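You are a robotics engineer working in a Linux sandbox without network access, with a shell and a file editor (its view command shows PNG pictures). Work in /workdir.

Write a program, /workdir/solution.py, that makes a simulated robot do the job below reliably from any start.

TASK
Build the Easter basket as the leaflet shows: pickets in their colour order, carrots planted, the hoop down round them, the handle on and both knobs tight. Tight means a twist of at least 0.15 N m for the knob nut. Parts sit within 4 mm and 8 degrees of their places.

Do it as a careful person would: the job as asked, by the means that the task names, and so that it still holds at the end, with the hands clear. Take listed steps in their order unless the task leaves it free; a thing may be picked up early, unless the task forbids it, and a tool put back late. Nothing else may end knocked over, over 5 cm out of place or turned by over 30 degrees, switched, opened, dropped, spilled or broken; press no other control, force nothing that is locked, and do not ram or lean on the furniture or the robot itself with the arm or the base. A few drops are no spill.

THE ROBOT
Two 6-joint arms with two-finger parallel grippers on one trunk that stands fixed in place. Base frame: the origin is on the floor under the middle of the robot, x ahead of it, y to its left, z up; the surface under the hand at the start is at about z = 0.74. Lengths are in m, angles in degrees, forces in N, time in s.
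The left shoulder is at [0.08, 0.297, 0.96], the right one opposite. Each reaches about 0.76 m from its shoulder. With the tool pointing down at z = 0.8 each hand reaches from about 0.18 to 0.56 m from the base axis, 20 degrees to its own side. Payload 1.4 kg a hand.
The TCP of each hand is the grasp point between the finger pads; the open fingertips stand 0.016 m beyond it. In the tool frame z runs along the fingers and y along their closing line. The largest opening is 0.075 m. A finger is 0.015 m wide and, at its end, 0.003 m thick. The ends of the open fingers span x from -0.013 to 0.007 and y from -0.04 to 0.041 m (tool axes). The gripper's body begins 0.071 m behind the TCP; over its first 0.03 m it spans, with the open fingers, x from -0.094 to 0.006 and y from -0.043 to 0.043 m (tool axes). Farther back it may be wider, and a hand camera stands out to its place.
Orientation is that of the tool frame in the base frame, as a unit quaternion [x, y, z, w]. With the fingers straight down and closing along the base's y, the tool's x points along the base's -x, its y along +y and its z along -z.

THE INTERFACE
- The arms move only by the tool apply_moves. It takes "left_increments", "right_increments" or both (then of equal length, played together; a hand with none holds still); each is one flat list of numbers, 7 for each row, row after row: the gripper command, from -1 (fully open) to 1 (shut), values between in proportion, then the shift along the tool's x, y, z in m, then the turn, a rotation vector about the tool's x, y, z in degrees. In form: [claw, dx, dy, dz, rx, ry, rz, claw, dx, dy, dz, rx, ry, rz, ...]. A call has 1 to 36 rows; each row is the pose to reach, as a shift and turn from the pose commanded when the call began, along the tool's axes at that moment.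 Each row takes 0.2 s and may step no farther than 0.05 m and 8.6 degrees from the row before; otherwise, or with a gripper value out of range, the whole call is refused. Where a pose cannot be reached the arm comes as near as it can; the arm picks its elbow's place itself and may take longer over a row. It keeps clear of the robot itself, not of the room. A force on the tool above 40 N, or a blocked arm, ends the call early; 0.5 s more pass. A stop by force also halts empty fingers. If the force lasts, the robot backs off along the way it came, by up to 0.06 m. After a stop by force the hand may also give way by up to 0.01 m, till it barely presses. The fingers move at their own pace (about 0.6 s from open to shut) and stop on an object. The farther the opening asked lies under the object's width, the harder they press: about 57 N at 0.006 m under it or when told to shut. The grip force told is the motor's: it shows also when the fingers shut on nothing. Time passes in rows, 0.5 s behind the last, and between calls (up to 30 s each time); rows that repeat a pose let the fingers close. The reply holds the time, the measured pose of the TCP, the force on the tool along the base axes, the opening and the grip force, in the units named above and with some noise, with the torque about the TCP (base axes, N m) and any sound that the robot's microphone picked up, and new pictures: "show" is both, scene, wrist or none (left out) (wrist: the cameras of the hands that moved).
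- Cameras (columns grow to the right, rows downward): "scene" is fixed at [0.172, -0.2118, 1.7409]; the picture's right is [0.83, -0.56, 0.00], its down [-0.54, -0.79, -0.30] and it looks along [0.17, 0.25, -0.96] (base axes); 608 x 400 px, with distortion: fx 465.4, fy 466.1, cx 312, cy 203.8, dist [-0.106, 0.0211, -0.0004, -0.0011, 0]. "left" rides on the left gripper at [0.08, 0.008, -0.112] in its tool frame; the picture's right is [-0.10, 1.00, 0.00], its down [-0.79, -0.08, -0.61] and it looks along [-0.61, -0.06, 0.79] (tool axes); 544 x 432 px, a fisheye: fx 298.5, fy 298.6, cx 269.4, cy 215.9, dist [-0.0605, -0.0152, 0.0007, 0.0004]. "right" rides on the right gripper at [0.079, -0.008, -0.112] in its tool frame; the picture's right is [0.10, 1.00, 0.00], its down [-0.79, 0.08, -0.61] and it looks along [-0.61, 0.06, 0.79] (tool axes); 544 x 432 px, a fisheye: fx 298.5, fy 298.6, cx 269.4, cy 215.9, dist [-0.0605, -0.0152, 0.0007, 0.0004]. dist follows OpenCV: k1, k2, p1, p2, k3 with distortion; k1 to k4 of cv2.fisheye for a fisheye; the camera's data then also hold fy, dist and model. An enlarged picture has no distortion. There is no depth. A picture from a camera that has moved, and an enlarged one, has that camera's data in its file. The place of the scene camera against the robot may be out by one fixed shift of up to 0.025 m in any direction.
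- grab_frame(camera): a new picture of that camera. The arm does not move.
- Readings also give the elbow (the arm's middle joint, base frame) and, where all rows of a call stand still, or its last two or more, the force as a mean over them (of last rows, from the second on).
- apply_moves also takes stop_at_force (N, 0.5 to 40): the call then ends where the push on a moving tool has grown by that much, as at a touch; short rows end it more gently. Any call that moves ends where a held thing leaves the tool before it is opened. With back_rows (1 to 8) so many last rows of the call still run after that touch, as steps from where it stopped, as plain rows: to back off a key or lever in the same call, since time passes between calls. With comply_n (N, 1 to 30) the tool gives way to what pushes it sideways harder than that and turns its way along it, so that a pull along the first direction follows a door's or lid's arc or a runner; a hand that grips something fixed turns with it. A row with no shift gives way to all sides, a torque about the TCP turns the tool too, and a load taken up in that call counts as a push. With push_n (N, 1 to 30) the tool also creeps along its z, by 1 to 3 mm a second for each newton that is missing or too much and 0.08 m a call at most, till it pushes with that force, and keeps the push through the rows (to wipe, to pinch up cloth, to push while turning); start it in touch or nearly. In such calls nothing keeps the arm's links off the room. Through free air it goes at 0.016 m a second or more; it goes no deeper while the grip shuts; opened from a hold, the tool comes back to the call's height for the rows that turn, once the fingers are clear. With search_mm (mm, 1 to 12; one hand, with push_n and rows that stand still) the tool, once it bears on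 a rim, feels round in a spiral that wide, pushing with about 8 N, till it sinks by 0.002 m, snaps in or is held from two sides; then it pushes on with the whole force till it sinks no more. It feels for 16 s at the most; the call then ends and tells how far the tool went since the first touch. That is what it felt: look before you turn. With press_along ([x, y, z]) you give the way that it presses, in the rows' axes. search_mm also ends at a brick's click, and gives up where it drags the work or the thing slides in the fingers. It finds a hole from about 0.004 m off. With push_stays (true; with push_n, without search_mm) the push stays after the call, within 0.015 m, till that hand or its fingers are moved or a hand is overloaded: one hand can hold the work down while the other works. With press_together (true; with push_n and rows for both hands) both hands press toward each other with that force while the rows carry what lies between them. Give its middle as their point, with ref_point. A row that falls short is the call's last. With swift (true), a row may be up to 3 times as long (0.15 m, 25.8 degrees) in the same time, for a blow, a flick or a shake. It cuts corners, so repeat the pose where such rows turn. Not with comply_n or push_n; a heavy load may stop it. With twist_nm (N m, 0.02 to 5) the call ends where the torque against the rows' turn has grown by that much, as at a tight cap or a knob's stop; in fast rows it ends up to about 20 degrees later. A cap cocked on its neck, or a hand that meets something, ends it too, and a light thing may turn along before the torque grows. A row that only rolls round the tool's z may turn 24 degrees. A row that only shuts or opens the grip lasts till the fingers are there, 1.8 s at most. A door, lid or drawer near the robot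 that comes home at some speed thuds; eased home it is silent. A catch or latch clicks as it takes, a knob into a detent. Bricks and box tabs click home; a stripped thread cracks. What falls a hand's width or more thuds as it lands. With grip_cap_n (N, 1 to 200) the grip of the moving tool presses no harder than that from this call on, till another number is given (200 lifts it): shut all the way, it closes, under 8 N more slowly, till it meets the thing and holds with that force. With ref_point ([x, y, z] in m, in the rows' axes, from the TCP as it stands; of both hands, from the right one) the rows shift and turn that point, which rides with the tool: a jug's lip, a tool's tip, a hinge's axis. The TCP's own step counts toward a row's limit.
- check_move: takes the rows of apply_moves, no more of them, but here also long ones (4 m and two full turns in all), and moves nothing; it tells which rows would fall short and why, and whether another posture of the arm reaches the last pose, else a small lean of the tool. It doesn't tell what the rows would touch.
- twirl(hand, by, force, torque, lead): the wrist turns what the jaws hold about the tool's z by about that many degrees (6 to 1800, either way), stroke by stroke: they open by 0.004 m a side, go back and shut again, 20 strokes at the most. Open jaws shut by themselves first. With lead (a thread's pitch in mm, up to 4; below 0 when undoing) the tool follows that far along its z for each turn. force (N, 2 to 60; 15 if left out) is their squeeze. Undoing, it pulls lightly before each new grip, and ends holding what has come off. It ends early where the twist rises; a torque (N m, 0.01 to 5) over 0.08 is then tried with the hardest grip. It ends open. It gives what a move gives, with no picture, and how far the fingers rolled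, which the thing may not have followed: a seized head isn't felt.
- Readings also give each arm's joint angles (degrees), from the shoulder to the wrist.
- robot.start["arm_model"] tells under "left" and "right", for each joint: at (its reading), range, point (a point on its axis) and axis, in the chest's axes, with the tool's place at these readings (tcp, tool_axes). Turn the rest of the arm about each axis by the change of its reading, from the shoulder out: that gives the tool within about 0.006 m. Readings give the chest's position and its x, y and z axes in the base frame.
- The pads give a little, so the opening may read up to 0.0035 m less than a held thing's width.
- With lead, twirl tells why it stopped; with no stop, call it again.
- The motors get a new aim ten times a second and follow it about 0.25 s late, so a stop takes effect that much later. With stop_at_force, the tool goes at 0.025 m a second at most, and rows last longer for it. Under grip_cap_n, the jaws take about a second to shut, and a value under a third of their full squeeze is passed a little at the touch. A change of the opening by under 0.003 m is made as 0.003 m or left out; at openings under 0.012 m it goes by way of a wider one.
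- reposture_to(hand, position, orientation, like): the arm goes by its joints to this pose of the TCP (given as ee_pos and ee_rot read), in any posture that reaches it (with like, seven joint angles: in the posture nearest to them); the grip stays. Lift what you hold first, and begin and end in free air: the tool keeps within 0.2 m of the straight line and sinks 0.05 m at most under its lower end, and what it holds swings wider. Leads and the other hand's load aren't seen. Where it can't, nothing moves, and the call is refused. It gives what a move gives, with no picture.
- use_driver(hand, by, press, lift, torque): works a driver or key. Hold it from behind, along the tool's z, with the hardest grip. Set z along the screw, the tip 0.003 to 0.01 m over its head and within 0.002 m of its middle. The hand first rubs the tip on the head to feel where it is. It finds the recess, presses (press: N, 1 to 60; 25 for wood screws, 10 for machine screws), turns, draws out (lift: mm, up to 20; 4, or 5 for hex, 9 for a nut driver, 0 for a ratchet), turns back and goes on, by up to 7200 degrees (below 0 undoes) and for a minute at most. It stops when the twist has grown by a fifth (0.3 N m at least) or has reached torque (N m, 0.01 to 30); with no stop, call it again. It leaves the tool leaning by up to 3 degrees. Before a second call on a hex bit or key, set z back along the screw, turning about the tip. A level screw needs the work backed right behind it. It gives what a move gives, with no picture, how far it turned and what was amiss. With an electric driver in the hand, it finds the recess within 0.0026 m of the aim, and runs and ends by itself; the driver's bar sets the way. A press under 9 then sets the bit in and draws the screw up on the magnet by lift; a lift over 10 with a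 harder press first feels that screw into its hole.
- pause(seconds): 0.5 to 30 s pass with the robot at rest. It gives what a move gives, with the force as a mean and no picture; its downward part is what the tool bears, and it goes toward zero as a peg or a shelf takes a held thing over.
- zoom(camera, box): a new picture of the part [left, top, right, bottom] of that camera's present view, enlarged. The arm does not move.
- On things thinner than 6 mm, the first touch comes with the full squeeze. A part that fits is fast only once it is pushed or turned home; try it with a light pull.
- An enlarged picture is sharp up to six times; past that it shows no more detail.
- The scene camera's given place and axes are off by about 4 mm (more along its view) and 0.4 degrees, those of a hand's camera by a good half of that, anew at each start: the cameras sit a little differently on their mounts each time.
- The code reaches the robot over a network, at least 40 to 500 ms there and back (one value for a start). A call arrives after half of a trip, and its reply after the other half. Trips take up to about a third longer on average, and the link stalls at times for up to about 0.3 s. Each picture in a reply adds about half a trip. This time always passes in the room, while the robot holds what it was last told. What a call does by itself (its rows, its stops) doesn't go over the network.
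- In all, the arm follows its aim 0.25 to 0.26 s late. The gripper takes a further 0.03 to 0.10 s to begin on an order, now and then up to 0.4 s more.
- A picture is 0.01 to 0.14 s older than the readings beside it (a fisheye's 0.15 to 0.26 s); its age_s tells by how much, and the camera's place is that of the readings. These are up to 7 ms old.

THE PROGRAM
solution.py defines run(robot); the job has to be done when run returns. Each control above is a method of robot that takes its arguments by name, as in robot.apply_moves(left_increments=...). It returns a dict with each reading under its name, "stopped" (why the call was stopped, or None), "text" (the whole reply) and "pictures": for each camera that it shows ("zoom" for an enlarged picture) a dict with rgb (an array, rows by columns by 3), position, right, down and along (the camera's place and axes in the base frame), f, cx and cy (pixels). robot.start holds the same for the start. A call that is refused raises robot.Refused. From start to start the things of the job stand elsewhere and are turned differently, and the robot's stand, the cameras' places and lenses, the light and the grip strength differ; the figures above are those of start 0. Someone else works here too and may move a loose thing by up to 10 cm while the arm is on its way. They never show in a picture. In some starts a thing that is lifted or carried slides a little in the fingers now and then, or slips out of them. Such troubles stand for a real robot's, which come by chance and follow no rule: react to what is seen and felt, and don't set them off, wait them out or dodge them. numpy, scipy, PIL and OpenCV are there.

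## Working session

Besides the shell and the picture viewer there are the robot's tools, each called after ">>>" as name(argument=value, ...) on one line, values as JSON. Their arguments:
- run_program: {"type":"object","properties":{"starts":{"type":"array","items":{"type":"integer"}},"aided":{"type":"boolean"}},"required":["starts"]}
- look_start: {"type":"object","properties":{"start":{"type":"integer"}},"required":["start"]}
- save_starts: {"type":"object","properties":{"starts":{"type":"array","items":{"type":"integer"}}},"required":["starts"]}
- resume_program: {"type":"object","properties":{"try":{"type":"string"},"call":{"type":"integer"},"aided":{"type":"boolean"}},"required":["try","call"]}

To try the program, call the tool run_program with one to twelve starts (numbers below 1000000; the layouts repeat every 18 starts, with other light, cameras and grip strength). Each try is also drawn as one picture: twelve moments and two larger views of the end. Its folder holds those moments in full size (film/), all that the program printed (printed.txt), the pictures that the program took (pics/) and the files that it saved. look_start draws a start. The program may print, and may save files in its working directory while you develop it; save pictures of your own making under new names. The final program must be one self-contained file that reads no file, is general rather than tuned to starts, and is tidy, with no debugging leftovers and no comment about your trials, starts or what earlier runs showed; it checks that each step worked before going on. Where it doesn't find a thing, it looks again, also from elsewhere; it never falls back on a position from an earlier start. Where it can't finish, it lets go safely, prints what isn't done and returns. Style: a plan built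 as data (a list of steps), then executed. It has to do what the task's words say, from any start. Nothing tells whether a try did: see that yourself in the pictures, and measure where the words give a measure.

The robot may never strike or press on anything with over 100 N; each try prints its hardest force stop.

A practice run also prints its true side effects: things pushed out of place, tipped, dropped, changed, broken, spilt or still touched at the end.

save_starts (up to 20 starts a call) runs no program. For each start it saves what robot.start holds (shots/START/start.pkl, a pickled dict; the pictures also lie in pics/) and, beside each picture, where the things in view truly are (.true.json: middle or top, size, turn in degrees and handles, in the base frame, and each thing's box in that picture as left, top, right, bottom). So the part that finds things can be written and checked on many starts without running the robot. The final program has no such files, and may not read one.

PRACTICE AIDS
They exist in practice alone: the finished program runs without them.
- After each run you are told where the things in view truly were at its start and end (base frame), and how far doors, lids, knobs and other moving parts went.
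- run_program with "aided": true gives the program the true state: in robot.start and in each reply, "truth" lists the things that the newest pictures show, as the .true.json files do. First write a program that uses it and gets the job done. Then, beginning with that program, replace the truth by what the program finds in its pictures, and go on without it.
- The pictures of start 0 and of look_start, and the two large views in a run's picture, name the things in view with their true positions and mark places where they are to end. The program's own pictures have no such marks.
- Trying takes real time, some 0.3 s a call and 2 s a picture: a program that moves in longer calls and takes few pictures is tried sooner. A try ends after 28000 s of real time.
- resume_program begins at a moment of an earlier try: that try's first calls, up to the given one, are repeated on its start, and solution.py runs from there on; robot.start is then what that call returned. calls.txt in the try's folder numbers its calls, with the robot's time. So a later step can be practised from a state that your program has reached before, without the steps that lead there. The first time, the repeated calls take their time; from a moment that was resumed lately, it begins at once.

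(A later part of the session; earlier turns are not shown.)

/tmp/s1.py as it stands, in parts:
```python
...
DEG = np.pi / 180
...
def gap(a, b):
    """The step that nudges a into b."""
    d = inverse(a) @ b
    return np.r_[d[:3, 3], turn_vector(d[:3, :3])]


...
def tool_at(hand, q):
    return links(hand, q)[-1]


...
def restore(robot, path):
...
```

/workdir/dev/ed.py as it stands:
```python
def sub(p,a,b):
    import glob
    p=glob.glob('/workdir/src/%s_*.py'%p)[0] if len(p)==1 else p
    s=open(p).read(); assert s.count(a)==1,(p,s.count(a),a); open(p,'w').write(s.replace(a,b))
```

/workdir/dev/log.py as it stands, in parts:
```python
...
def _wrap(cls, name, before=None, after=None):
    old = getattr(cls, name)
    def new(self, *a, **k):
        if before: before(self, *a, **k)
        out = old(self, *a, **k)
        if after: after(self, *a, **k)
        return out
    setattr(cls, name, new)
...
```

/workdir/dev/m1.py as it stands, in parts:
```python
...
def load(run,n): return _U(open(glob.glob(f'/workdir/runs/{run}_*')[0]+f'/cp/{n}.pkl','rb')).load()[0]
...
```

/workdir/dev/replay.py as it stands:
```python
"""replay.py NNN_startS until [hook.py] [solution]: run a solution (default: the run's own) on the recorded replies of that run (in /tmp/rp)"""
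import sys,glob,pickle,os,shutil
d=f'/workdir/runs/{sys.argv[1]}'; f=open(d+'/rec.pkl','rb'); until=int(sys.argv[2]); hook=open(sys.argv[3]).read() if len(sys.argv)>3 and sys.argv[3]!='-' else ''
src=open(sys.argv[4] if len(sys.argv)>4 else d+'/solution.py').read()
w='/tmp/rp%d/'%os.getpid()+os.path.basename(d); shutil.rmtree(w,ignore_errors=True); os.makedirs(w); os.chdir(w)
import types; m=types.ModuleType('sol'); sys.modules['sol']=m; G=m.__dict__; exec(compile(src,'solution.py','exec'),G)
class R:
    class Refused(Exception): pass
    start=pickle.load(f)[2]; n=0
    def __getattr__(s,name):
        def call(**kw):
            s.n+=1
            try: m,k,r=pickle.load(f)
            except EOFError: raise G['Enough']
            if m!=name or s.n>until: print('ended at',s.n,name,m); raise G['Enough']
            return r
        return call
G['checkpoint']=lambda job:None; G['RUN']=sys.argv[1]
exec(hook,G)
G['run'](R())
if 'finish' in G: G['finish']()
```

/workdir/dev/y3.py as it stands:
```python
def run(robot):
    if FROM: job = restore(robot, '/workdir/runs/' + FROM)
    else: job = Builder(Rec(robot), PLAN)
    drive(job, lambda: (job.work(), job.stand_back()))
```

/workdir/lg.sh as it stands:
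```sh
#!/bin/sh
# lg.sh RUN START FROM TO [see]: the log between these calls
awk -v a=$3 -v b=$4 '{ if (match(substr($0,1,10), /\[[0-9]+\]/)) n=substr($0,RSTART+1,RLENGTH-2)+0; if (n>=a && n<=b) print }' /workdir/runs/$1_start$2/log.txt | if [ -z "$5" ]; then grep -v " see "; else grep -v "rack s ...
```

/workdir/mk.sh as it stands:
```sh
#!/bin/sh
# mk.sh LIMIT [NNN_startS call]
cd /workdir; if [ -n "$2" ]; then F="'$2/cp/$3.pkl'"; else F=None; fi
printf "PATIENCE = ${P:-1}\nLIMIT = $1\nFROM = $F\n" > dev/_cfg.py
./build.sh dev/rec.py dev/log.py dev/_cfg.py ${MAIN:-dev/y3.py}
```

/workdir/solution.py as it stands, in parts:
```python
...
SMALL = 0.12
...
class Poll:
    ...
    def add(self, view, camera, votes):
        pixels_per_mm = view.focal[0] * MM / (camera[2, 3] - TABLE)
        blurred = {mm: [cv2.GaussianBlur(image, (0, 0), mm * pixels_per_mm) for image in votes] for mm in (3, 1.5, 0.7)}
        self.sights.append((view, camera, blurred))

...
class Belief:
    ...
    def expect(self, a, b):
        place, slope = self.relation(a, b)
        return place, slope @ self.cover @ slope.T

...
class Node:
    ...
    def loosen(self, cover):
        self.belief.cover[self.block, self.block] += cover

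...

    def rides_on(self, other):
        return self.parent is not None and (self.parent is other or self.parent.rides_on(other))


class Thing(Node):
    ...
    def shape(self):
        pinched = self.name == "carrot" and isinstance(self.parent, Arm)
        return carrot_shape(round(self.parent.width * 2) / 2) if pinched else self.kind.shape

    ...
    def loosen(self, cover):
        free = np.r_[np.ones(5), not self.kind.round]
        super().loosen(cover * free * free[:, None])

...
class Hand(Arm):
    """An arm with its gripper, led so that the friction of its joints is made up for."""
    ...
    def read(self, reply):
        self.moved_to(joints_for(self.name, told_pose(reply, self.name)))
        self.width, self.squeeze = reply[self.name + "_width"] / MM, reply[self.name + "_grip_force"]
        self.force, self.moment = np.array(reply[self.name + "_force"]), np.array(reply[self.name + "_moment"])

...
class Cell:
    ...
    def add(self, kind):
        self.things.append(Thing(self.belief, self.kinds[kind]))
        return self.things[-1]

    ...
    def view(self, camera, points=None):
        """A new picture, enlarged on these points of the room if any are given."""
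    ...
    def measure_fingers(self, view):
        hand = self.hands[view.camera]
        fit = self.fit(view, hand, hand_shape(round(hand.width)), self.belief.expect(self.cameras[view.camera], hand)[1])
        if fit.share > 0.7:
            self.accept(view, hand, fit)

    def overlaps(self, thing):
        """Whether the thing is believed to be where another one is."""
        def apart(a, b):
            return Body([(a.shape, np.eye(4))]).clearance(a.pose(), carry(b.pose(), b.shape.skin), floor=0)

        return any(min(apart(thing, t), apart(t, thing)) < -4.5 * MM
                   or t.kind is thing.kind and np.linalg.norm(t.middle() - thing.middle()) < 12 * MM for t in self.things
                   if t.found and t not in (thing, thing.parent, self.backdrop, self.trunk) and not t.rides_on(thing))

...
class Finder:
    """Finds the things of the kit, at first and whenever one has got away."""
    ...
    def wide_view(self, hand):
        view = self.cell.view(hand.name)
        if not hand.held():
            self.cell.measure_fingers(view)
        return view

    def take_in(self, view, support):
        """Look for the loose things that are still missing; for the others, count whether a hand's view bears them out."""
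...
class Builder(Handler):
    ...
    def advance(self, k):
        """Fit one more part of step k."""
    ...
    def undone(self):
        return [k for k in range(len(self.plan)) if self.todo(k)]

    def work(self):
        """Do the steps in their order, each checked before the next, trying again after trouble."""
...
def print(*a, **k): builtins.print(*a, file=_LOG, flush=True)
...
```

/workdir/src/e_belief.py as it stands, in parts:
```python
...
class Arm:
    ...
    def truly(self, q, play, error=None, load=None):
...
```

```bash
cd /workdir && python3 - <<'E'
import sys; sys.path.insert(0,'dev')
from ed import sub
sub('g', '''    def overlaps(self, thing):''', '''    def check_bearings(self, view):
        """If none of three or more large things on the table shows where it should, it is the arm that is to be doubted."""
        misses = 0
        for thing in self.things:
            if thing.found and not thing.parent and thing.shape.size > SMALL and thing not in (self.trunk, self.backdrop):
                fit = self.fit(view, thing, thing.shape, self.belief.expect(self.cameras[view.camera], thing)[1])
                if fit.count > 50 and fit.fair > 0.7:
                    return
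                misses += fit.count > 50
        if misses > 2:
            self.hands[view.camera].loosen(0.2)

    def overlaps(self, thing):''')
sub('e', '''    def rides_on(self, other):
        return False
''', '''    def loosen(self, share):
        """Doubt what has been learnt, by a share of the doubt at the start."""
        self.belief.cover[self.block, self.block] += share * np.eye(len(self.error))

    def rides_on(self, other):
        return False
''')
sub('i', '''            self.cell.measure_fingers(view)
        return view
''', '''            self.cell.measure_fingers(view)
        self.cell.check_bearings(view)
        return view
''')
E
cat >> dev/log.py <<'E'
_wrap(Arm, 'loosen', before=lambda s, x: print('== BEARINGS', s.name))
E
P=12 ./mk.sh 99
cat > dev/hk6.py <<'E'
Hand.barred = lambda s, t: False
E
timeout 580 python3 dev/replay.py 075_start2063 323 dev/hk6.py /workdir/solution.py | tail; f=$(ls -td /tmp/rp*/075_start2063 | head -1); grep -c BEAR $f/log.txt; tail -32 $f/log.txt | sed 's/  */ /g' | cut -c1-110
```

```text
ended at 152 reposture_to grab_frame
fitted 4 calls 152 real 37 busy 0
0
 [138] see l pink picket share 1.00/1.00 n 62 moved [-1.2 0.3 -0.3 0.3 0.7 0. ]
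== LOWER left pink picket base [0.381 0.072 0.747]
[139] t241 l travel [0.381 0.073 0.856] err [ 1.4 1.2 0.4 -0.1 0.1 -0. ] F [0.1 0.1 1.4] M [ 0.02 0. -0.06] w 
 [140] see l base share 0.97/0.98 n 291 moved [-0.1 0.6 0. 0.1 0.1 0.1]
 [140] see l base share 0.97/0.98 n 291 moved [-0.1 0.6 0. 0.1 0.1 0.1]
 [140] see l pink picket share 0.97/0.97 n 63 moved [-0.3 0.2 -1. 0.1 0.8 -0. ]
 [140] see l carrot rack share 0.98/0.98 n 65 moved [ 0.4 0. -0.1 0. -0. -0.1]
 [140] see l hoop share 0.90/0.93 n 551 moved [ 0. 0.1 -0.6 -0. 0. -0. ]
 [140] see l handle share 0.65/0.71 n 79 moved [-0.1 -0.2 -0.4 -0. 0. -0.1]
 [140] see l handle share 0.52/0.64 n 44 moved [36.3 -5. 0.1 -0.1 0. 1.8]
 [140] see l knob nut share 1.00/1.00 n 80 moved [ 0. 0.1 -0.1 -0. -0. 0. ]
 [140] see l knob nut share 1.00/1.00 n 70 moved [ 0.4 0.2 0.2 -0. -0. 0.1]
[141] t248 r travel [ 0.466 -0.091 0.879] err [ 0.4 -1.5 0.2 0. 0.3 0.2] F [-4.3 -1.2 -1. ] M [-0.03 0. -0.01]
[142] t248 l glide z113.2 err [-0.2 0.3 -0.8 0.3 0.2 -0.2] F [-0.3 0.3 1. ] M [-0.01 0. -0.01] w 4.3 51.1
 [143] see r base share 0.96/0.96 n 148 moved [-0.3 0.6 0.3 0. 0. 0.1]
 [143] see r pink picket share 0.94/0.94 n 88 moved [ 0.6 -0.4 -2.1 -0.1 0.4 0.3]
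 [144] see l base share 1.00/1.00 n 40 moved [-0.5 -0.6 0.5 -0.1 0.1 -0.1]
 [144] see l pink picket share 0.99/0.99 n 52 moved [-0.6 -0.3 0.4 -0.2 0.1 -0.1]
[145] t250 l glide z93.4 err [ 0.3 0.5 0.9 0.3 0.1 -0.4] F [0. 0.6 1.1] M [ 0. 0.07 -0.02] w 4.3 51.7
[146] t252 l glide z86.4 err [ 0.4 0.3 1.5 0.5 0.1 -0.1] F [ 0.4 -0.4 3.2] M [-0.06 0.03 0. ] w 4.3 50.9
 miss [ 0.6 0.5 -1.5 0.5 -0. ]
[148] t254 l grip 19 F [-1.2 1.3 0.3] M [ 0. -0.02 -0.01] w 19.1 0.0
[149] t256 l glide z125.2 err [-0.4 -0.7 -1.3 -0.2 -0. 0. ] F [-1.5 -0.6 -1.1] M [-0.03 -0.06 0.04] w 19.1 0.2
 [150] see l base share 0.99/0.99 n 272 moved [0.5 0.2 0.3 0.1 0.1 0.1]
 [150] see l base share 0.99/0.99 n 272 moved [0.5 0.2 0.3 0.1 0.1 0.1]
 [150] see l pink picket share 0.95/0.95 n 57 moved [-0.2 0.5 0.2 0.1 -3.8 1.2]
 [150] see l carrot rack share 0.99/0.99 n 68 moved [-0. 0.2 -0.1 0. -0. -0.1]
 [150] see l hoop share 0.91/0.92 n 561 moved [-0. 0.4 -0.5 -0. 0. 0. ]
 [150] see l knob nut share 1.00/1.00 n 80 moved [-0. 0.2 -0.1 -0. -0. 0. ]
 [150] see l knob nut share 1.00/1.00 n 70 moved [ 0.2 0.1 0.1 -0. -0. 0. ]
FITTED ('pink picket', array([-0.1, 0.4, 0.1, 3.8, 1.2]))
== INSPECT
```

```bash
cd /workdir && cat > dev/hk6.py <<'E'
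Hand.barred = lambda s, t: False
_cw2, _pk = Finder.call_witness, Hand.park
def _c2(s, *a):
    Hand.park = lambda h: None
    try: return _cw2(s, *a)
    finally: Hand.park = _pk
Finder.call_witness = _c2
E
cat > dev/rp2.py <<'E'
"""rp2.py NNN_startS checkpoint until [hook]: the present solution from a checkpoint, on the recorded replies"""
import sys,pickle,os,shutil,types
d=f'/workdir/runs/{sys.argv[1]}'; f=open(d+'/rec.pkl','rb'); n0,until=int(sys.argv[2]),int(sys.argv[3])
w='/tmp/rp2'; shutil.rmtree(w,ignore_errors=True); os.makedirs(w); os.chdir(w)
m=types.ModuleType('sol'); sys.modules['sol']=m; G=m.__dict__; exec(compile(open('/workdir/solution.py').read(),'solution.py','exec'),G)
class R:
    class Refused(Exception): pass
    start=pickle.load(f)[2]; n=n0
    def __getattr__(s,name):
        def call(**kw):
            s.n+=1
            try: m,k,r=pickle.load(f)
            except EOFError: raise G['Enough']
            if m!=name or s.n>until: print('ended at',s.n,name,m); raise G['Enough']
            return r
        return call
for _ in range(n0): pickle.load(f)
G['checkpoint']=lambda job:None
if len(sys.argv)>4: exec(open('/workdir/'+sys.argv[4]).read(),G)
job=G['restore'](R(), d+'/cp/%d.pkl'%n0)
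def go():
    job.advance(min(job.undone())); job.work()
G['drive'](job, go)
E
ls runs/075_start2063/cp | tr '\n' ' '; timeout 500 python3 dev/rp2.py 075_start2063 297 323 dev/hk6.py | tail;  tail -22 /tmp/rp2/log.txt | sed 's/  */ /g' | cut -c1-110
```

```text
100.pkl 124.pkl 153.pkl 175.pkl 185.pkl 19.pkl 195.pkl 233.pkl 263.pkl 291.pkl 329.pkl 332.pkl 359.pkl 410.pkl 441.pkl 474.pkl 529.pkl 66.pkl Traceback (most recent call last):
  File "/workdir/dev/rp2.py", line 20, in <module>
    job=G['restore'](R(), d+'/cp/%d.pkl'%n0)
  File "solution.py", line 2753, in restore
    job, n = _U(open(path, 'rb')).load(); job.cell.robot = Rec(robot); job.cell.robot.n = n
                ~~~~^^^^^^^^^^^^
FileNotFoundError: [Errno 2] No such file or directory: '/workdir/runs/075_start2063/cp/297.pkl'
```

```bash
cd /workdir && timeout 500 python3 dev/rp2.py 075_start2063 291 323 dev/hk6.py | tail;  tail -24 /tmp/rp2/log.txt | sed 's/  */ /g' | cut -c1-110
```

```text
ended at 324 reposture_to apply_moves
fitted 7 calls 324 real 11 busy 0
 [318] see l pink picket share 0.93/0.93 n 117 moved [ 0.5 0.5 0.4 0.1 0.2 -0.6]
 [318] see l yellow picket share 1.00/1.00 n 115 moved [ 0.3 0.2 0.1 0.1 0. -0.3]
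 [318] see l blue picket share 1.00/1.00 n 87 moved [ 0.3 0.1 -0.1 0. -0. -0.1]
 [318] see l lilac picket share 1.00/1.00 n 71 moved [ 0. 0.2 -0.2 -0. -0.1 -0. ]
 worst [1.1 0.5 1.5 1. 0.4] carrots [np.float64(0.5), np.float64(1.0), np.float64(0.6)] 
== TAKE left lilac picket tilt 45 [0.585 0.213 0.746]
[319] t606 r travel [ 0.25 -0.45 1. ] err [ 1.5 -0. 0.3 0.4 -0.3 -0.5] F [-2.2 2.1 -1.4] M [-0.02 -0.05 0. ] w
[320] t607 l grip 19 F [ 1.3 -0.1 0.8] M [0.03 0.05 0.04] w 18.4 0.0
[321] t611 l travel [0.581 0.242 0.852] err [-3.2 -2. -2. 1.1 0.3 -0.7] F [3.9 0.1 0.6] M [0.03 0.08 0. ] w 18
 [322] see l base share 0.29/0.30 n 288 moved [-10.8 7.2 -3.1 0.1 -0.6 -1.6]
 [322] see l picket rack share 0.10/0.14 n 166 moved [ 0.4 2.8 -3.5 0.2 -0.1 -0. ]
 [322] see l carrot rack share 0.56/0.56 n 88 moved [-0.9 -6.3 7.2 -0.7 0. -0.1]
 [322] see l hoop share 0.38/0.39 n 169 moved [-5.5 -7.6 0.5 -0.1 0.3 -0.7]
== BEARINGS left
 [322] see l picket rack share 0.94/0.94 n 160 moved [-31.8 4.1 -21.2 0.4 5.7 0. ]
 [322] see l lilac picket share 1.00/1.00 n 59 moved [-0.1 -0.2 -0.1 -0.1 0.2 -0.2]
 [322] see l base share 0.75/0.77 n 331 moved [ 0.2 -0.1 -2.1 0.4 -0.2 0. ]
 [322] see l base share 0.76/0.78 n 333 moved [-0. -0.7 -2.3 0.5 -0.2 -0.5]
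 [322] see l carrot rack share 0.80/0.80 n 82 moved [ 0.6 0.2 -0.4 0. -0.2 -0. ]
 [322] see l carrot rack share 0.81/0.81 n 82 moved [ 0.6 0.9 -0.1 0. -0. -0.4]
 [322] see l hoop share 0.60/0.61 n 373 moved [ 1. 0.8 -0.1 0.1 0. 0.1]
 [322] see l hoop share 0.47/0.54 n 368 moved [ 1.9 -7.1 -0.1 -0. -0. -7.1]
 [322] see l knob nut share 0.97/0.97 n 57 moved [ 0.3 1. -2.1 0.2 -0.4 0.1]
 [322] see l knob nut share 0.93/0.93 n 56 moved [-1.2 -0.7 -0.4 0. 0.1 -0.2]
```

```bash
cd /workdir && cat > dev/q27.py <<'E'
import pickle, sys, glob, re
exec(open('/workdir/solution.py').read().split('# ---- dev harness')[0])
np.set_printoptions(precision=0, suppress=True, linewidth=200)
Q = collections.defaultdict(dict)
for d in pickle.load(open('/workdir/dev/arms.pkl', 'rb')): Q[d[0]][d[1]] = d[4], d[5]
rows = []
for run in Q:
    if not run.startswith(('071', '072', '075', '066', '060')): continue
    last = None; done = set()
    for l in open(f'/workdir/runs/{run}/log.txt'):
        m = re.match(r'\[(\d+)\] t\d+ (\w) travel', l)
        if m: last = int(m[1]), m[2]
        m = re.match(r' +\[(\d+)\] see (\w) (base|picket rack|carrot rack) share (\S+)/\S+ n (\d+) moved \[(.*)\]', l)
        if m and last and int(m[1]) == last[0] + 1 and m[2] == last[1] and last not in done and int(m[5]) > 80 and last[0] > 30 and last[0] in Q[run]:
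            done.add(last); g = np.array(m[6].split(), float)
            rows.append((run, last[0], m[2], m[3], float(m[4]), np.linalg.norm(g[:3]), np.hypot(g[3], g[4]), Q[run][last[0]][m[2] == 'r']))
a = np.array([r[4:7] for r in rows]); print(len(a), np.percentile(a[:, 1], (50, 90, 99)).round(1), np.percentile(a[:, 2] * 10, (50, 90, 99)))
for r in rows:
    if r[4] < 0.6 or r[6] > 1.0: print(r[0][-4:], r[1], r[2], r[3], '%.2f %.1f %.1f' % r[4:7], r[7])
q = np.array([r[7] for r in rows]); print('alike', [(r[0][-4:], r[2], round(r[5], 1), r[6].round(1), r[7].round().tolist()) for r in rows if abs(r[7][4]) > 35 and abs(r[7][5]) > 70 and r[7][1] > 58][:14])
E
python3 dev/q27.py | cut -c1-1500
```

```text
1842 [ 1.  3. 13.] [1. 3. 9.]
2018 584 r base 0.19 13.0 0.2 [ 30. -14. 130.  42.   8.  16.]
2019 560 r base 0.57 0.6 0.2 [ 32.   7. 108.  60.   5.  41.]
2019 894 l base 0.33 6.0 0.0 [-33.  -0. 108.  30. -41. -45.]
2021 740 r base 0.41 29.9 5.0 [ 3.  9. 97. 71.  7. 56.]
2021 771 r base 0.45 34.4 4.0 [ 2.  9. 97. 71.  8. 56.]
2021 802 r base 0.43 34.4 4.8 [ 2.  9. 97. 72.  8. 56.]
2021 833 r base 0.43 29.0 5.0 [ 2. 10. 96. 71.  8. 56.]
2021 864 r base 0.38 22.0 5.2 [ 2.  9. 96. 71.  8. 56.]
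2021 895 r base 0.43 33.8 4.1 [ 2.  9. 97. 72.  8. 56.]
2021 926 r base 0.40 25.0 5.8 [ 2.  9. 96. 71.  8. 56.]
2026 155 l picket rack 0.07 2.8 0.3 [-6. 44. 68. 67. -1. 72.]
2026 164 l base 0.02 1.7 0.1 [-12.   2.  90.  84.  -1.  11.]
2026 166 l base 0.06 1.6 0.1 [-42.  20.  68.  84.  -3.  25.]
2026 168 l base 0.03 0.6 0.1 [-25.  28.  56.  82.   3.  14.]
2026 170 l base 0.08 5.2 0.5 [ -2.   5.  85.  82.  -9. -59.]
2026 172 l base 0.05 3.1 0.2 [-46.  26.  59.  81.   8.  74.]
2026 174 l base 0.04 1.1 0.1 [-11.  22.  65.  81. -21. -79.]
2026 176 l base 0.02 0.2 0.0 [-44.   5.  85.  84.  -0. -27.]
2026 179 r base 0.25 3.8 0.0 [ 14.   9.  99.  76.   1. -13.]
2026 181 r base 0.03 1.9 0.1 [ 44.  31.  67.  84.   2. -28.]
2026 183 r base 0.12 1.3 0.1 [ 27.  28.  71.  68.  -3. -16.]
2026 185 r base 0.08 5.4 0.2 [  3.   6. 100.  67.   8.  58.]
2026 187 r base 0.04 1.7 0.1 [ 48.  36.  57.  83. -10. -77.]
2026 189 r base 0.25 15.0 0.5 [14. 27. 72. 75. 19. 77.]
2026 191 r base 0.00 0.0 0.0 [45.  9. 96. 72. -1. 25.]
2026 197 l base 0.01 1.6 0.1 [-12.  -1.  92.  82.  -2.  11.]
2026 199 l base 0.07 2.3 0.1 [-42.  20.  67.  84.  -4.  26.]
2026 201 l base 0.01 0.7 0.1 [-25.  28.  56.  81.   3.  14.]
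2026 203 l base 0.08 5.9 0.6 [ -3.   6.  84.  83.  -8. -58.]
2026 205 l base 0.04 3.9 0.4 [-46.  26.  59.  81.   9.  75.]
2026 207 l base 0.03 1.8 0.2 [-12.  21.  66.  81. -21. -78.]
2026 209 l base 0.01 0.7 0.1 [-44.   6.  85.  84.  -0. -27.]
2026 212 r base 0.26 4.2 0.1 [ 14.   9.  99.  76.   1. -13.]
2026 214 r base 0.04 0.7 0.1 [ 44.  32.  67.  84.   3. -28.]
2026 216 r base 0.12 1.8 0.2 [ 27.  27.  72.  67.  -4. -16.]
2026 218 r base 0.07 2.9 0.2 [  4.   6. 100.  68.   7.  57.]
2026 220 r base 0.04 0.9 0.1 [ 48.  35.  59.  81. -10. -77.]
2026 222 r base 0.24 14.6 0.5 [14. 27. 72. 75. 19. 77.]
2026 224 r base 0.00 0.0 0.0 [46. 10. 97. 72. -1. 25.]
2026 230 l base 0.01 0.7 0.1 [-13.  -0.  91.  82.  -2.  12.]
2026 232 l base 0.06 1.2 0.1 [-42.  20.  68.  84.  -4.  26.]
2026 234 l base 0.01 1.8 0.2 [-26.  28.  55.  82.   3.  14.]
2026 236 l base 0.06 5.6 0.5 [ -2.   6.  85.  83.  -9. -59.]
2026 238 l base 0.04 2.5 0.2 [-46.  26.  60.  81.   9.  75.]
2026 240 l base 0.03 1.7 0.1 [-12.  21.  66.  81. -20. -79.]
2026 242 l base 0.02 0.5 0.1 [-44.   5.  85.  84.  -0. -27.]
2026 245 r base 0.28 3.9 0.1 [ 14.   8. 100.  76.   1. -13.]
2026 247 r base 0.03 1.4 0.1 [ 44.  31.  68.  83.   3. -28.]
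2026 249 r base 0.12 2.1 0.1 [ 27.  27.  72.  67.  -3. -16.]
2026 251 r base 0.08 1.4 0.0 [  4.   5. 100.  67.   8.  57.]
2026 253 r base 0.04 0.5 0.0 [ 48.  35.  59.  81. -10. -76.]
2026 255 r base 0.21 13.1 0.4 [13. 27. 73. 75. 19. 77.]
2026 257 r base 0.00 0.0 0.0 [45.  9. 97. 72. -0. 26.]
2026 263 l base 0.01 1.0 0.1 [-12.  -0.  91.  82.  -2.  11.]
2026 265 l base 0.05 1.9 0.1 [-42.  20.  67.  84.  -4.  26.]
2026 267 l base 0.01 0.4 0.0 [-25.  27.  57.  81.   3.  14.]
2026 269 l base 0.04 3.1 0.3 [ -2.   6.  85.  83.  -9. -59.]
2026 271 l base 0.03 2.4 0.2 [-46.  26.  60.  81.   9.  74.]
2026 273 l base 0.04 2.0 0.2 [-12.  21.  67.  81. -20. -79.]
2026 275 l base 0.02 0.3 0.0 [-44.   6.  85.  84.  -0. -26.]
2026 278 r base 0.28 4.3 0.1 [ 15.   9. 100.  76.   1. -13.]
2026 280 r base 0.02 0.9 0.1 [ 44.  31.  68.  84.   3. -28.]
2026 282 r base 0.12 1.9 0.1 [ 27.  28.  72.  67.  -4. -16.]
2026 284 r base 0.08 3.0 0.0 [  4.   5. 100.  67.   8.  57.]
2026 286 r base 0.03 1.0 0.0 [ 48.  35.  59.  81. -10. -77.]
2026 288 r base 0.24 13.3 0.5 [14. 27. 73. 74. 19. 77.]
2026 290 r base 0.00 0.0 0.0 [46.  9. 97. 72. -0. 26.]
2026 293 l picket rack 0.03 2.3 0.0 [ -4.  39.  80.  56.  -8. -98.]
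2029 210 r carrot rack 0.96 7.1 1.0 [ 62.  33. 114. -27.  28.  14.]
2036 134 r carrot rack 0.73 9.3 1.2 [ 64.  24.  97.  52.  -4. -30.]
2036 158 r carrot rack 0.58 7.9 0.7 [ 67.  35.  80.  58.  -5. -33.]
2039 206 r carrot rack 0.96 4.6 1.3 [62. 38. 77. 50. 14. 38.]
2040 241 r base 0.34 0.8 1.2 [22. 57. 48. 48. 32. 48.]
2041 211 r carrot rack 1.00 8.7 1.1 [ 59.  32. 118. -26.  17.  12.]
2045 581 r base 0.53 1.6 0.8 [ 50.  62.  42.  59. -51. -77.]
2049 355 r base 0.82 2.8 1.1 [ 43.  48.  62.  66. -14. -91.]
2054 129 r carrot rack 0.82 7.8 1.2 [ 63.  24.  98.  51.  -4. -30.]
2055 460 r base 0.56 1.0 0.2 [ 32.   7. 109.  59.   5.  42.]
2063 321 l picket rack 0.10 4.5 0.2 [  4.  70.  28.  83. -44. -84.]
2063 331 l picket rack 0.93 12.7 1.9 [  4.  69.  30.  80. -44. -84.]
2063 345 l base 0.55 5.2 0.3 [-40.  65.  35.  69. -14. -48.]
alike [('2040', 'r', np.float64(2.7), np.float64(0.3), [30.0, 60.0, 45.0, 61.0, 37.0, 72.0]), ('2045', 'l', np.float64(1.3), np.float64(0.4), [4.0, 69.0, 32.0, 80.0, -44.0, -85.0]), ('2045', 'r', np.float64(1.6), np.float64(0.8), [50.0, 62.0, 42.0, 59.0, -51.0, -77.0]), ('2063', 'l', np.float64(4.5), np.float64(0.2), [4.0, 70.0, 28.0, 83.0, -44.0, -84.0]), ('2063', 'l', np.float64(12.7), np.float64(1.9), [4.0, 69.0, 30.0, 80.0, -44.0, -84.0])]
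```

View /workdir/v/a.png

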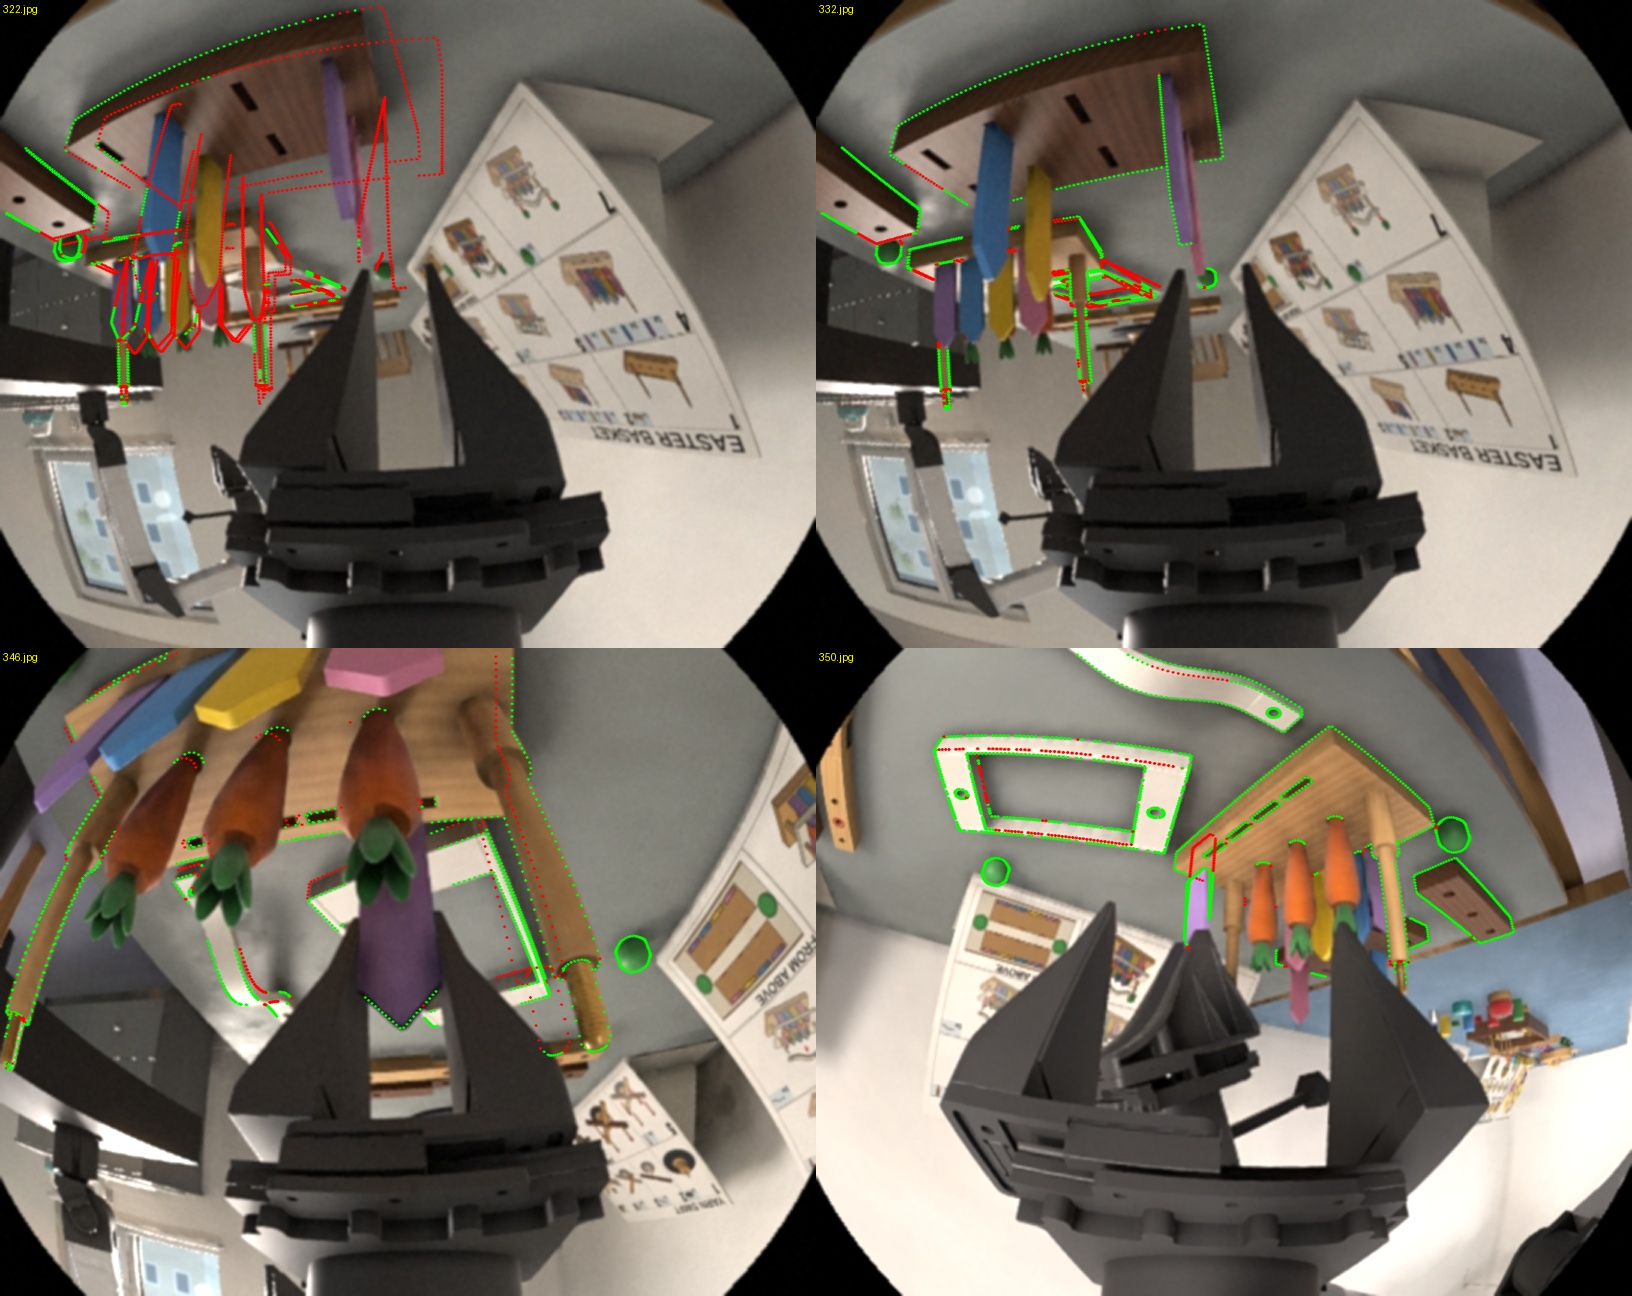

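```bash
cd /workdir && ./lg.sh 075 2063 356 366 see | grep -v "hoop\|knob\|handle" | cut -c1-120; cat > dev/q28.py <<'E'
exec(open('/workdir/dev/q2.py').read().split('def why')[0])
np.set_printoptions(precision=1, suppress=True, linewidth=200)
for f in sys.argv[1:]:
    job = restore(R, '/workdir/runs/' + f); h = job.hands[0]
    P(f); P(h.error.reshape(-1, 6)[:7].ravel())
    for q in ([-40.1, 65.8, 34.7, 69.9, -13.9, -48.2], [-39.1, 73.8, 21.9, 77.1, -14.8, -48.9], [3.8, 70.6, 27.9, 82.6, -43.7, -84.], [-12, 11.7, 96.2, 82., -0.2, 12.2]):
        q = np.array(q); T, U = tool_at('left', q), h.truly(q, np.zeros(6))
        P('   ', (U[:3, 3] - T[:3, 3]) * 1000, T[:3, :3] @ gap(T, U)[3:] / DEG)
E
python3 dev/q28.py 075_start2063/cp/{291,329,332,359,474,529}.pkl
```

```text
 [356] see l base share 0.37/0.51 n 313 moved [1.7 -8.5 -2.7 0.1 0.2 1.1]
 [356] see l base share 0.84/0.86 n 314 moved [8.8 -8.6 4.8 -0.4 -0.4 -0.5]
 [356] see l lilac picket share 0.11/0.13 n 29 moved [1.2 0.7 -1. 0.6 -0.2 0.]
Trying again: the lilac picket is not where it was.
[357] t679 l glide z165.2 err [4.1 -5.3 10.4 -1.7 -1.9 0.7] F [3.5 -1.7 -0.3] w 23.8 50.8
[358] t681 l glide z252.6 err [-1.3 1.1 2.7 0.3 -0.3 -0.3] F [6.5 -4.4 3.4] w 23.8 50.8
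 [359] see l lilac picket share 0.99/0.99 n 121 moved [-3.6 17.5 -26.8 2.8 2.4 -2.4]
CHECKPOINT 359 fitted 7 real 836
== LOWER left lilac picket picket rack [0.462 0.144 0.745]
[360] t685 r travel [0.25 -0.45 1.] err [1.5 1.2 0.3 0.3 -0.4 -0.5] F [-1.6 1.5 -2.1] w 74.9 0.1
[361] t690 l travel [0.458 0.144 0.835] err [-3.8 -1.9 -0.3 0.3 0.2 0.3] F [0.4 -0.4 1.6] w 23.8 51.0
 [362] see l lilac picket share 0.96/0.96 n 114 moved [-0.4 -4.3 -6.1 -6.8 0.2 0.2]
 [362] see l base share 0.89/0.90 n 179 moved [-7.3 5.9 -2.7 0.6 0.1 0.1]
[363] t695 r travel [0.518 -0.098 0.908] err [9. 1.7 1.9 1.7 0. -1.4] F [2.2 0.6 1.1] w 74.9 0.1
[364] t697 l glide z94.1 err [-2. 0.3 -1.4 -0.3 0.3 0.2] F [-4.9 1.8 -0.6] w 23.8 50.6
 [365] see r lilac picket share 0.93/0.93 n 39 moved [-0.5 -3.3 -4.6 -2.1 0.2 -0.2]
 [366] see l lilac picket share 0.97/0.97 n 85 moved [0.2 -0.2 0.2 -0.1 0.5 -0.5]
075_start2063/cp/291.pkl
[-0.7  0.2 -0.  -1.8 -0.5  0.7 -0.1 -0.7  0.1  0.4 -0.5 -0.   0.   1.  -0.3  0.9  0.3  0.   0.4 -1.6 -0.9 -1.6  0.4  0.2 -2.1  0.6  1.5 -0.6 -1.9  0.  -0.3 -0.2 -0.4  0.4 -0.2 -0.3 -0.1 -0.7 -0.1
 -0.1  0.8  0.5]
    [ -7.1 -18.9   3. ] [-3.1 -2.9 -0.8]
    [ -6.9 -18.6   2.6] [-3.1 -3.  -0.8]
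    [ 3.  -9.6  3.4] [-0.6 -4.4 -0.7]
    [  4.9 -10.4  -1.2] [-2.  -4.3 -0.6]
075_start2063/cp/329.pkl
[-0.7  0.2 -0.2 -1.7 -0.4  0.7 -0.2 -0.6  0.3  0.6 -0.4 -0.   0.   1.1 -0.2  1.2  0.3  0.   0.4 -1.6 -0.8 -1.4  0.5  0.3 -2.   0.8  1.3 -0.6 -1.9  0.  -0.6 -0.2 -0.5  0.6 -0.3 -0.3 -0.1 -0.6 -1.1
 -0.1  0.7  0.4]
    [ -6.  -17.2   3.7] [-3.2 -2.9 -0.8]
    [ -5.8 -16.9   3.4] [-3.2 -3.  -0.7]
    [ 3.8 -7.7  3.9] [-0.8 -4.4 -0.7]
    [ 5.4 -9.  -0.2] [-2.  -4.4 -0.5]
075_start2063/cp/332.pkl
[-0.8 -0.7  0.1 -1.6 -0.5  0.7 -0.2 -2.5  0.3  0.5 -0.1 -0.   0.   2.4 -0.8  1.2  0.4  0.   0.3 -1.8 -0.7 -1.2  0.6  0.1 -1.8  1.   1.  -0.4 -2.1  0.  -0.8 -0.4 -0.2  0.9 -0.3 -0.2 -0.1 -0.7 -1.3
 -0.1  0.9  0.5]
    [ -5.9 -19.7   8.2] [-4.  -3.6 -1.2]
    [ -5.5 -19.5   9. ] [-4.1 -3.8 -1.1]
    [ 5.3 -9.6 10.4] [-1.4 -5.7 -0.9]
    [ 9.1 -9.8  1.4] [-1.6 -5.  -1.1]
075_start2063/cp/359.pkl
[-0.9  0.4 -0.3 -1.6 -0.5  0.6 -0.1 -0.4  0.3  0.4  0.  -0.   0.   0.8 -0.3  1.   0.3  0.   0.4 -1.7 -0.6 -1.2  0.6  0.1 -1.6  0.9  1.1 -0.1 -2.   0.  -0.5 -0.3 -0.2  0.6 -0.4 -0.1 -0.  -0.7 -0.9
 -0.1  1.   0.6]
    [ -6.4 -19.1   3.1] [-3.2 -2.8 -1.2]
    [ -6.3 -18.7   2.7] [-3.2 -2.9 -1.1]
    [  5.6 -10.7   5.1] [-0.9 -4.7 -1.1]
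    [  7.2 -11.   -0.2] [-2.1 -4.4 -0.7]
075_start2063/cp/474.pkl
[-0.9  0.2 -0.3 -1.6 -0.5  0.7 -0.  -0.4  0.3  0.4 -0.2 -0.   0.   0.8 -0.3  0.9  0.2  0.   0.3 -1.7 -0.7 -1.3 -0.  -0.1 -1.4  1.   1.   0.1 -1.9  0.  -0.5 -0.2 -0.3  0.3 -0.4 -0.2  0.1 -0.7 -0.7
 -0.1  1.1  0.5]
    [ -5.7 -19.8   2.5] [-3.1 -2.8 -1.1]
    [ -5.5 -19.4   2.1] [-3.1 -2.9 -1.1]
    [  6.9 -11.1   4.7] [-0.8 -4.6 -1. ]
    [  8.  -10.4  -1. ] [-2.1 -4.3 -0.7]
075_start2063/cp/529.pkl
[-1.   0.2 -0.3 -1.6 -0.5  0.7 -0.  -0.5  0.3  0.3 -0.1 -0.   0.   0.8 -0.3  0.9  0.2  0.   0.3 -1.5 -0.6 -1.2 -0.2 -0.  -1.2  1.1  0.9  0.1 -1.9  0.  -0.6 -0.2 -0.4  0.4 -0.4 -0.2  0.2 -0.7 -0.8
 -0.   1.   0.5]
    [ -5.8 -19.6   3.2] [-3.3 -2.7 -1.2]
    [ -5.6 -19.2   2.8] [-3.2 -2.8 -1.2]
    [  7.4 -11.1   5. ] [-1.  -4.4 -1.2]
    [  8.5 -10.7  -0.2] [-2.1 -4.5 -0.8]
```

```bash
cd /workdir && wc -l src/*.py && cat src/d_arm.py && cat src/z_main.py
```

```text
   221 src/a_geometry.py
   202 src/b_parts.py
   407 src/c_sight.py
    54 src/d_arm.py
   234 src/e_belief.py
   258 src/f_hand.py
   223 src/g_cell.py
   188 src/h_plan.py
   235 src/i_job.py
   325 src/j_hands.py
   291 src/k_build.py
    11 src/z_main.py
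  2649 total


# ---------------------------------------------------------------- the arms' geometry

SHOULDER_AT = {"left": np.array([0.06, 0.3, 0.96]), "right": np.array([0.06, -0.3, 0.96])}
UPPER_ARM, FOREARM, FOREARM_BEND = 0.264, np.hypot(0.245, 0.06), np.arctan2(0.245, 0.06) / DEG
WRIST_LINK, HAND_LENGTH, CRANK = 0.074, 0.1663, 0.044
JOINT_LOW = np.array([-140, -88, -180, -88, -88, -118])
JOINT_HIGH = np.array([140, 118, 175, 88, 88, 118])


def links(hand, q):
    """The frames of the six joints and of the tool, at joint angles q (degrees)."""
    steps = (pose(None, SHOULDER_AT[hand]) @ about("z", q[0]), shift(0.02) @ about("y", q[1]),
             shift(z=UPPER_ARM) @ about("y", q[2] - 90), shift(0.245, 0, 0.06) @ about("y", q[3] - 90),
             shift(z=-WRIST_LINK) @ about("x", q[4]), about("z", q[5]), shift(-CRANK, 0, -HAND_LENGTH) @ DOWN)
    return list(itertools.accumulate(steps, np.matmul))


def tool_at(hand, q):
    return links(hand, q)[-1]


def levers(hand, q):
    """The torque that each joint bears for a force and a moment at the TCP."""
    *frames, tool = links(hand, q)
    axes = np.array([frame[:3, k] for frame, k in zip(frames, (2, 1, 1, 1, 0, 2))])
    return np.c_[np.cross(axes, tool[:3, 3] - np.array(frames)[:, :3, 3]), axes]


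def joints_for(hand, tools):
    """Joint angles for one tool pose or a stack of them; too far a pose gives an overstretched elbow."""
    x, y, z, p = (tools[..., :3, k] for k in range(4))
    wrist = p - HAND_LENGTH * z - CRANK * x - SHOULDER_AT[hand]
    swing = np.arctan2(wrist[..., 1], wrist[..., 0])
    out = np.stack([np.cos(swing), np.sin(swing), 0 * swing], -1)
    side = np.stack([-np.sin(swing), np.cos(swing), 0 * swing], -1)
    pitch = np.arctan2(-(z * out).sum(-1), -z[..., 2])
    r = np.hypot(wrist[..., 0], wrist[..., 1]) - 0.02 + WRIST_LINK * np.sin(pitch)
    h = wrist[..., 2] + WRIST_LINK * np.cos(pitch)
    cosine = (r * r + h * h - UPPER_ARM ** 2 - FOREARM ** 2) / (2 * UPPER_ARM * FOREARM)
    bend = np.arccos(np.clip(cosine, -1, 1))
    shoulder = np.arctan2(r, h) - np.arctan2(FOREARM * np.sin(bend), UPPER_ARM + FOREARM * np.cos(bend))
    elbow = bend + (90 - FOREARM_BEND) * DEG
    q = [swing, shoulder, elbow - np.maximum(cosine - 1, 0), pitch + np.pi - shoulder - elbow,
         np.arcsin(np.clip((z * side).sum(-1), -1, 1)), np.arctan2(-(x * side).sum(-1), (y * side).sum(-1))]
    return np.stack(q, -1) / DEG


def slack_of(q):
    """Degrees left to the nearest joint limit; toward the stretched elbow, 2 mm of reach count as a degree."""
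    bend = (q[..., 2] - 90 + FOREARM_BEND) * DEG
    stretch = np.where(bend > 0, 1 - np.cos(bend), bend) * UPPER_ARM * FOREARM / (UPPER_ARM + FOREARM)
    return np.minimum(np.minimum(q - JOINT_LOW, JOINT_HIGH - q).min(-1), stretch / (2 * MM) - 0.6)


def run(robot):
    builder = Builder(robot, PLAN)
    try:
        builder.work()
    except Exception as error:
        print(f"Stopped by {error!r}.")
    builder.stand_back()
    undone = [PLAN[k].title for k in builder.undone()]
    print(f"Not done: {', '.join(undone)}." if undone else "The basket is built.")
```

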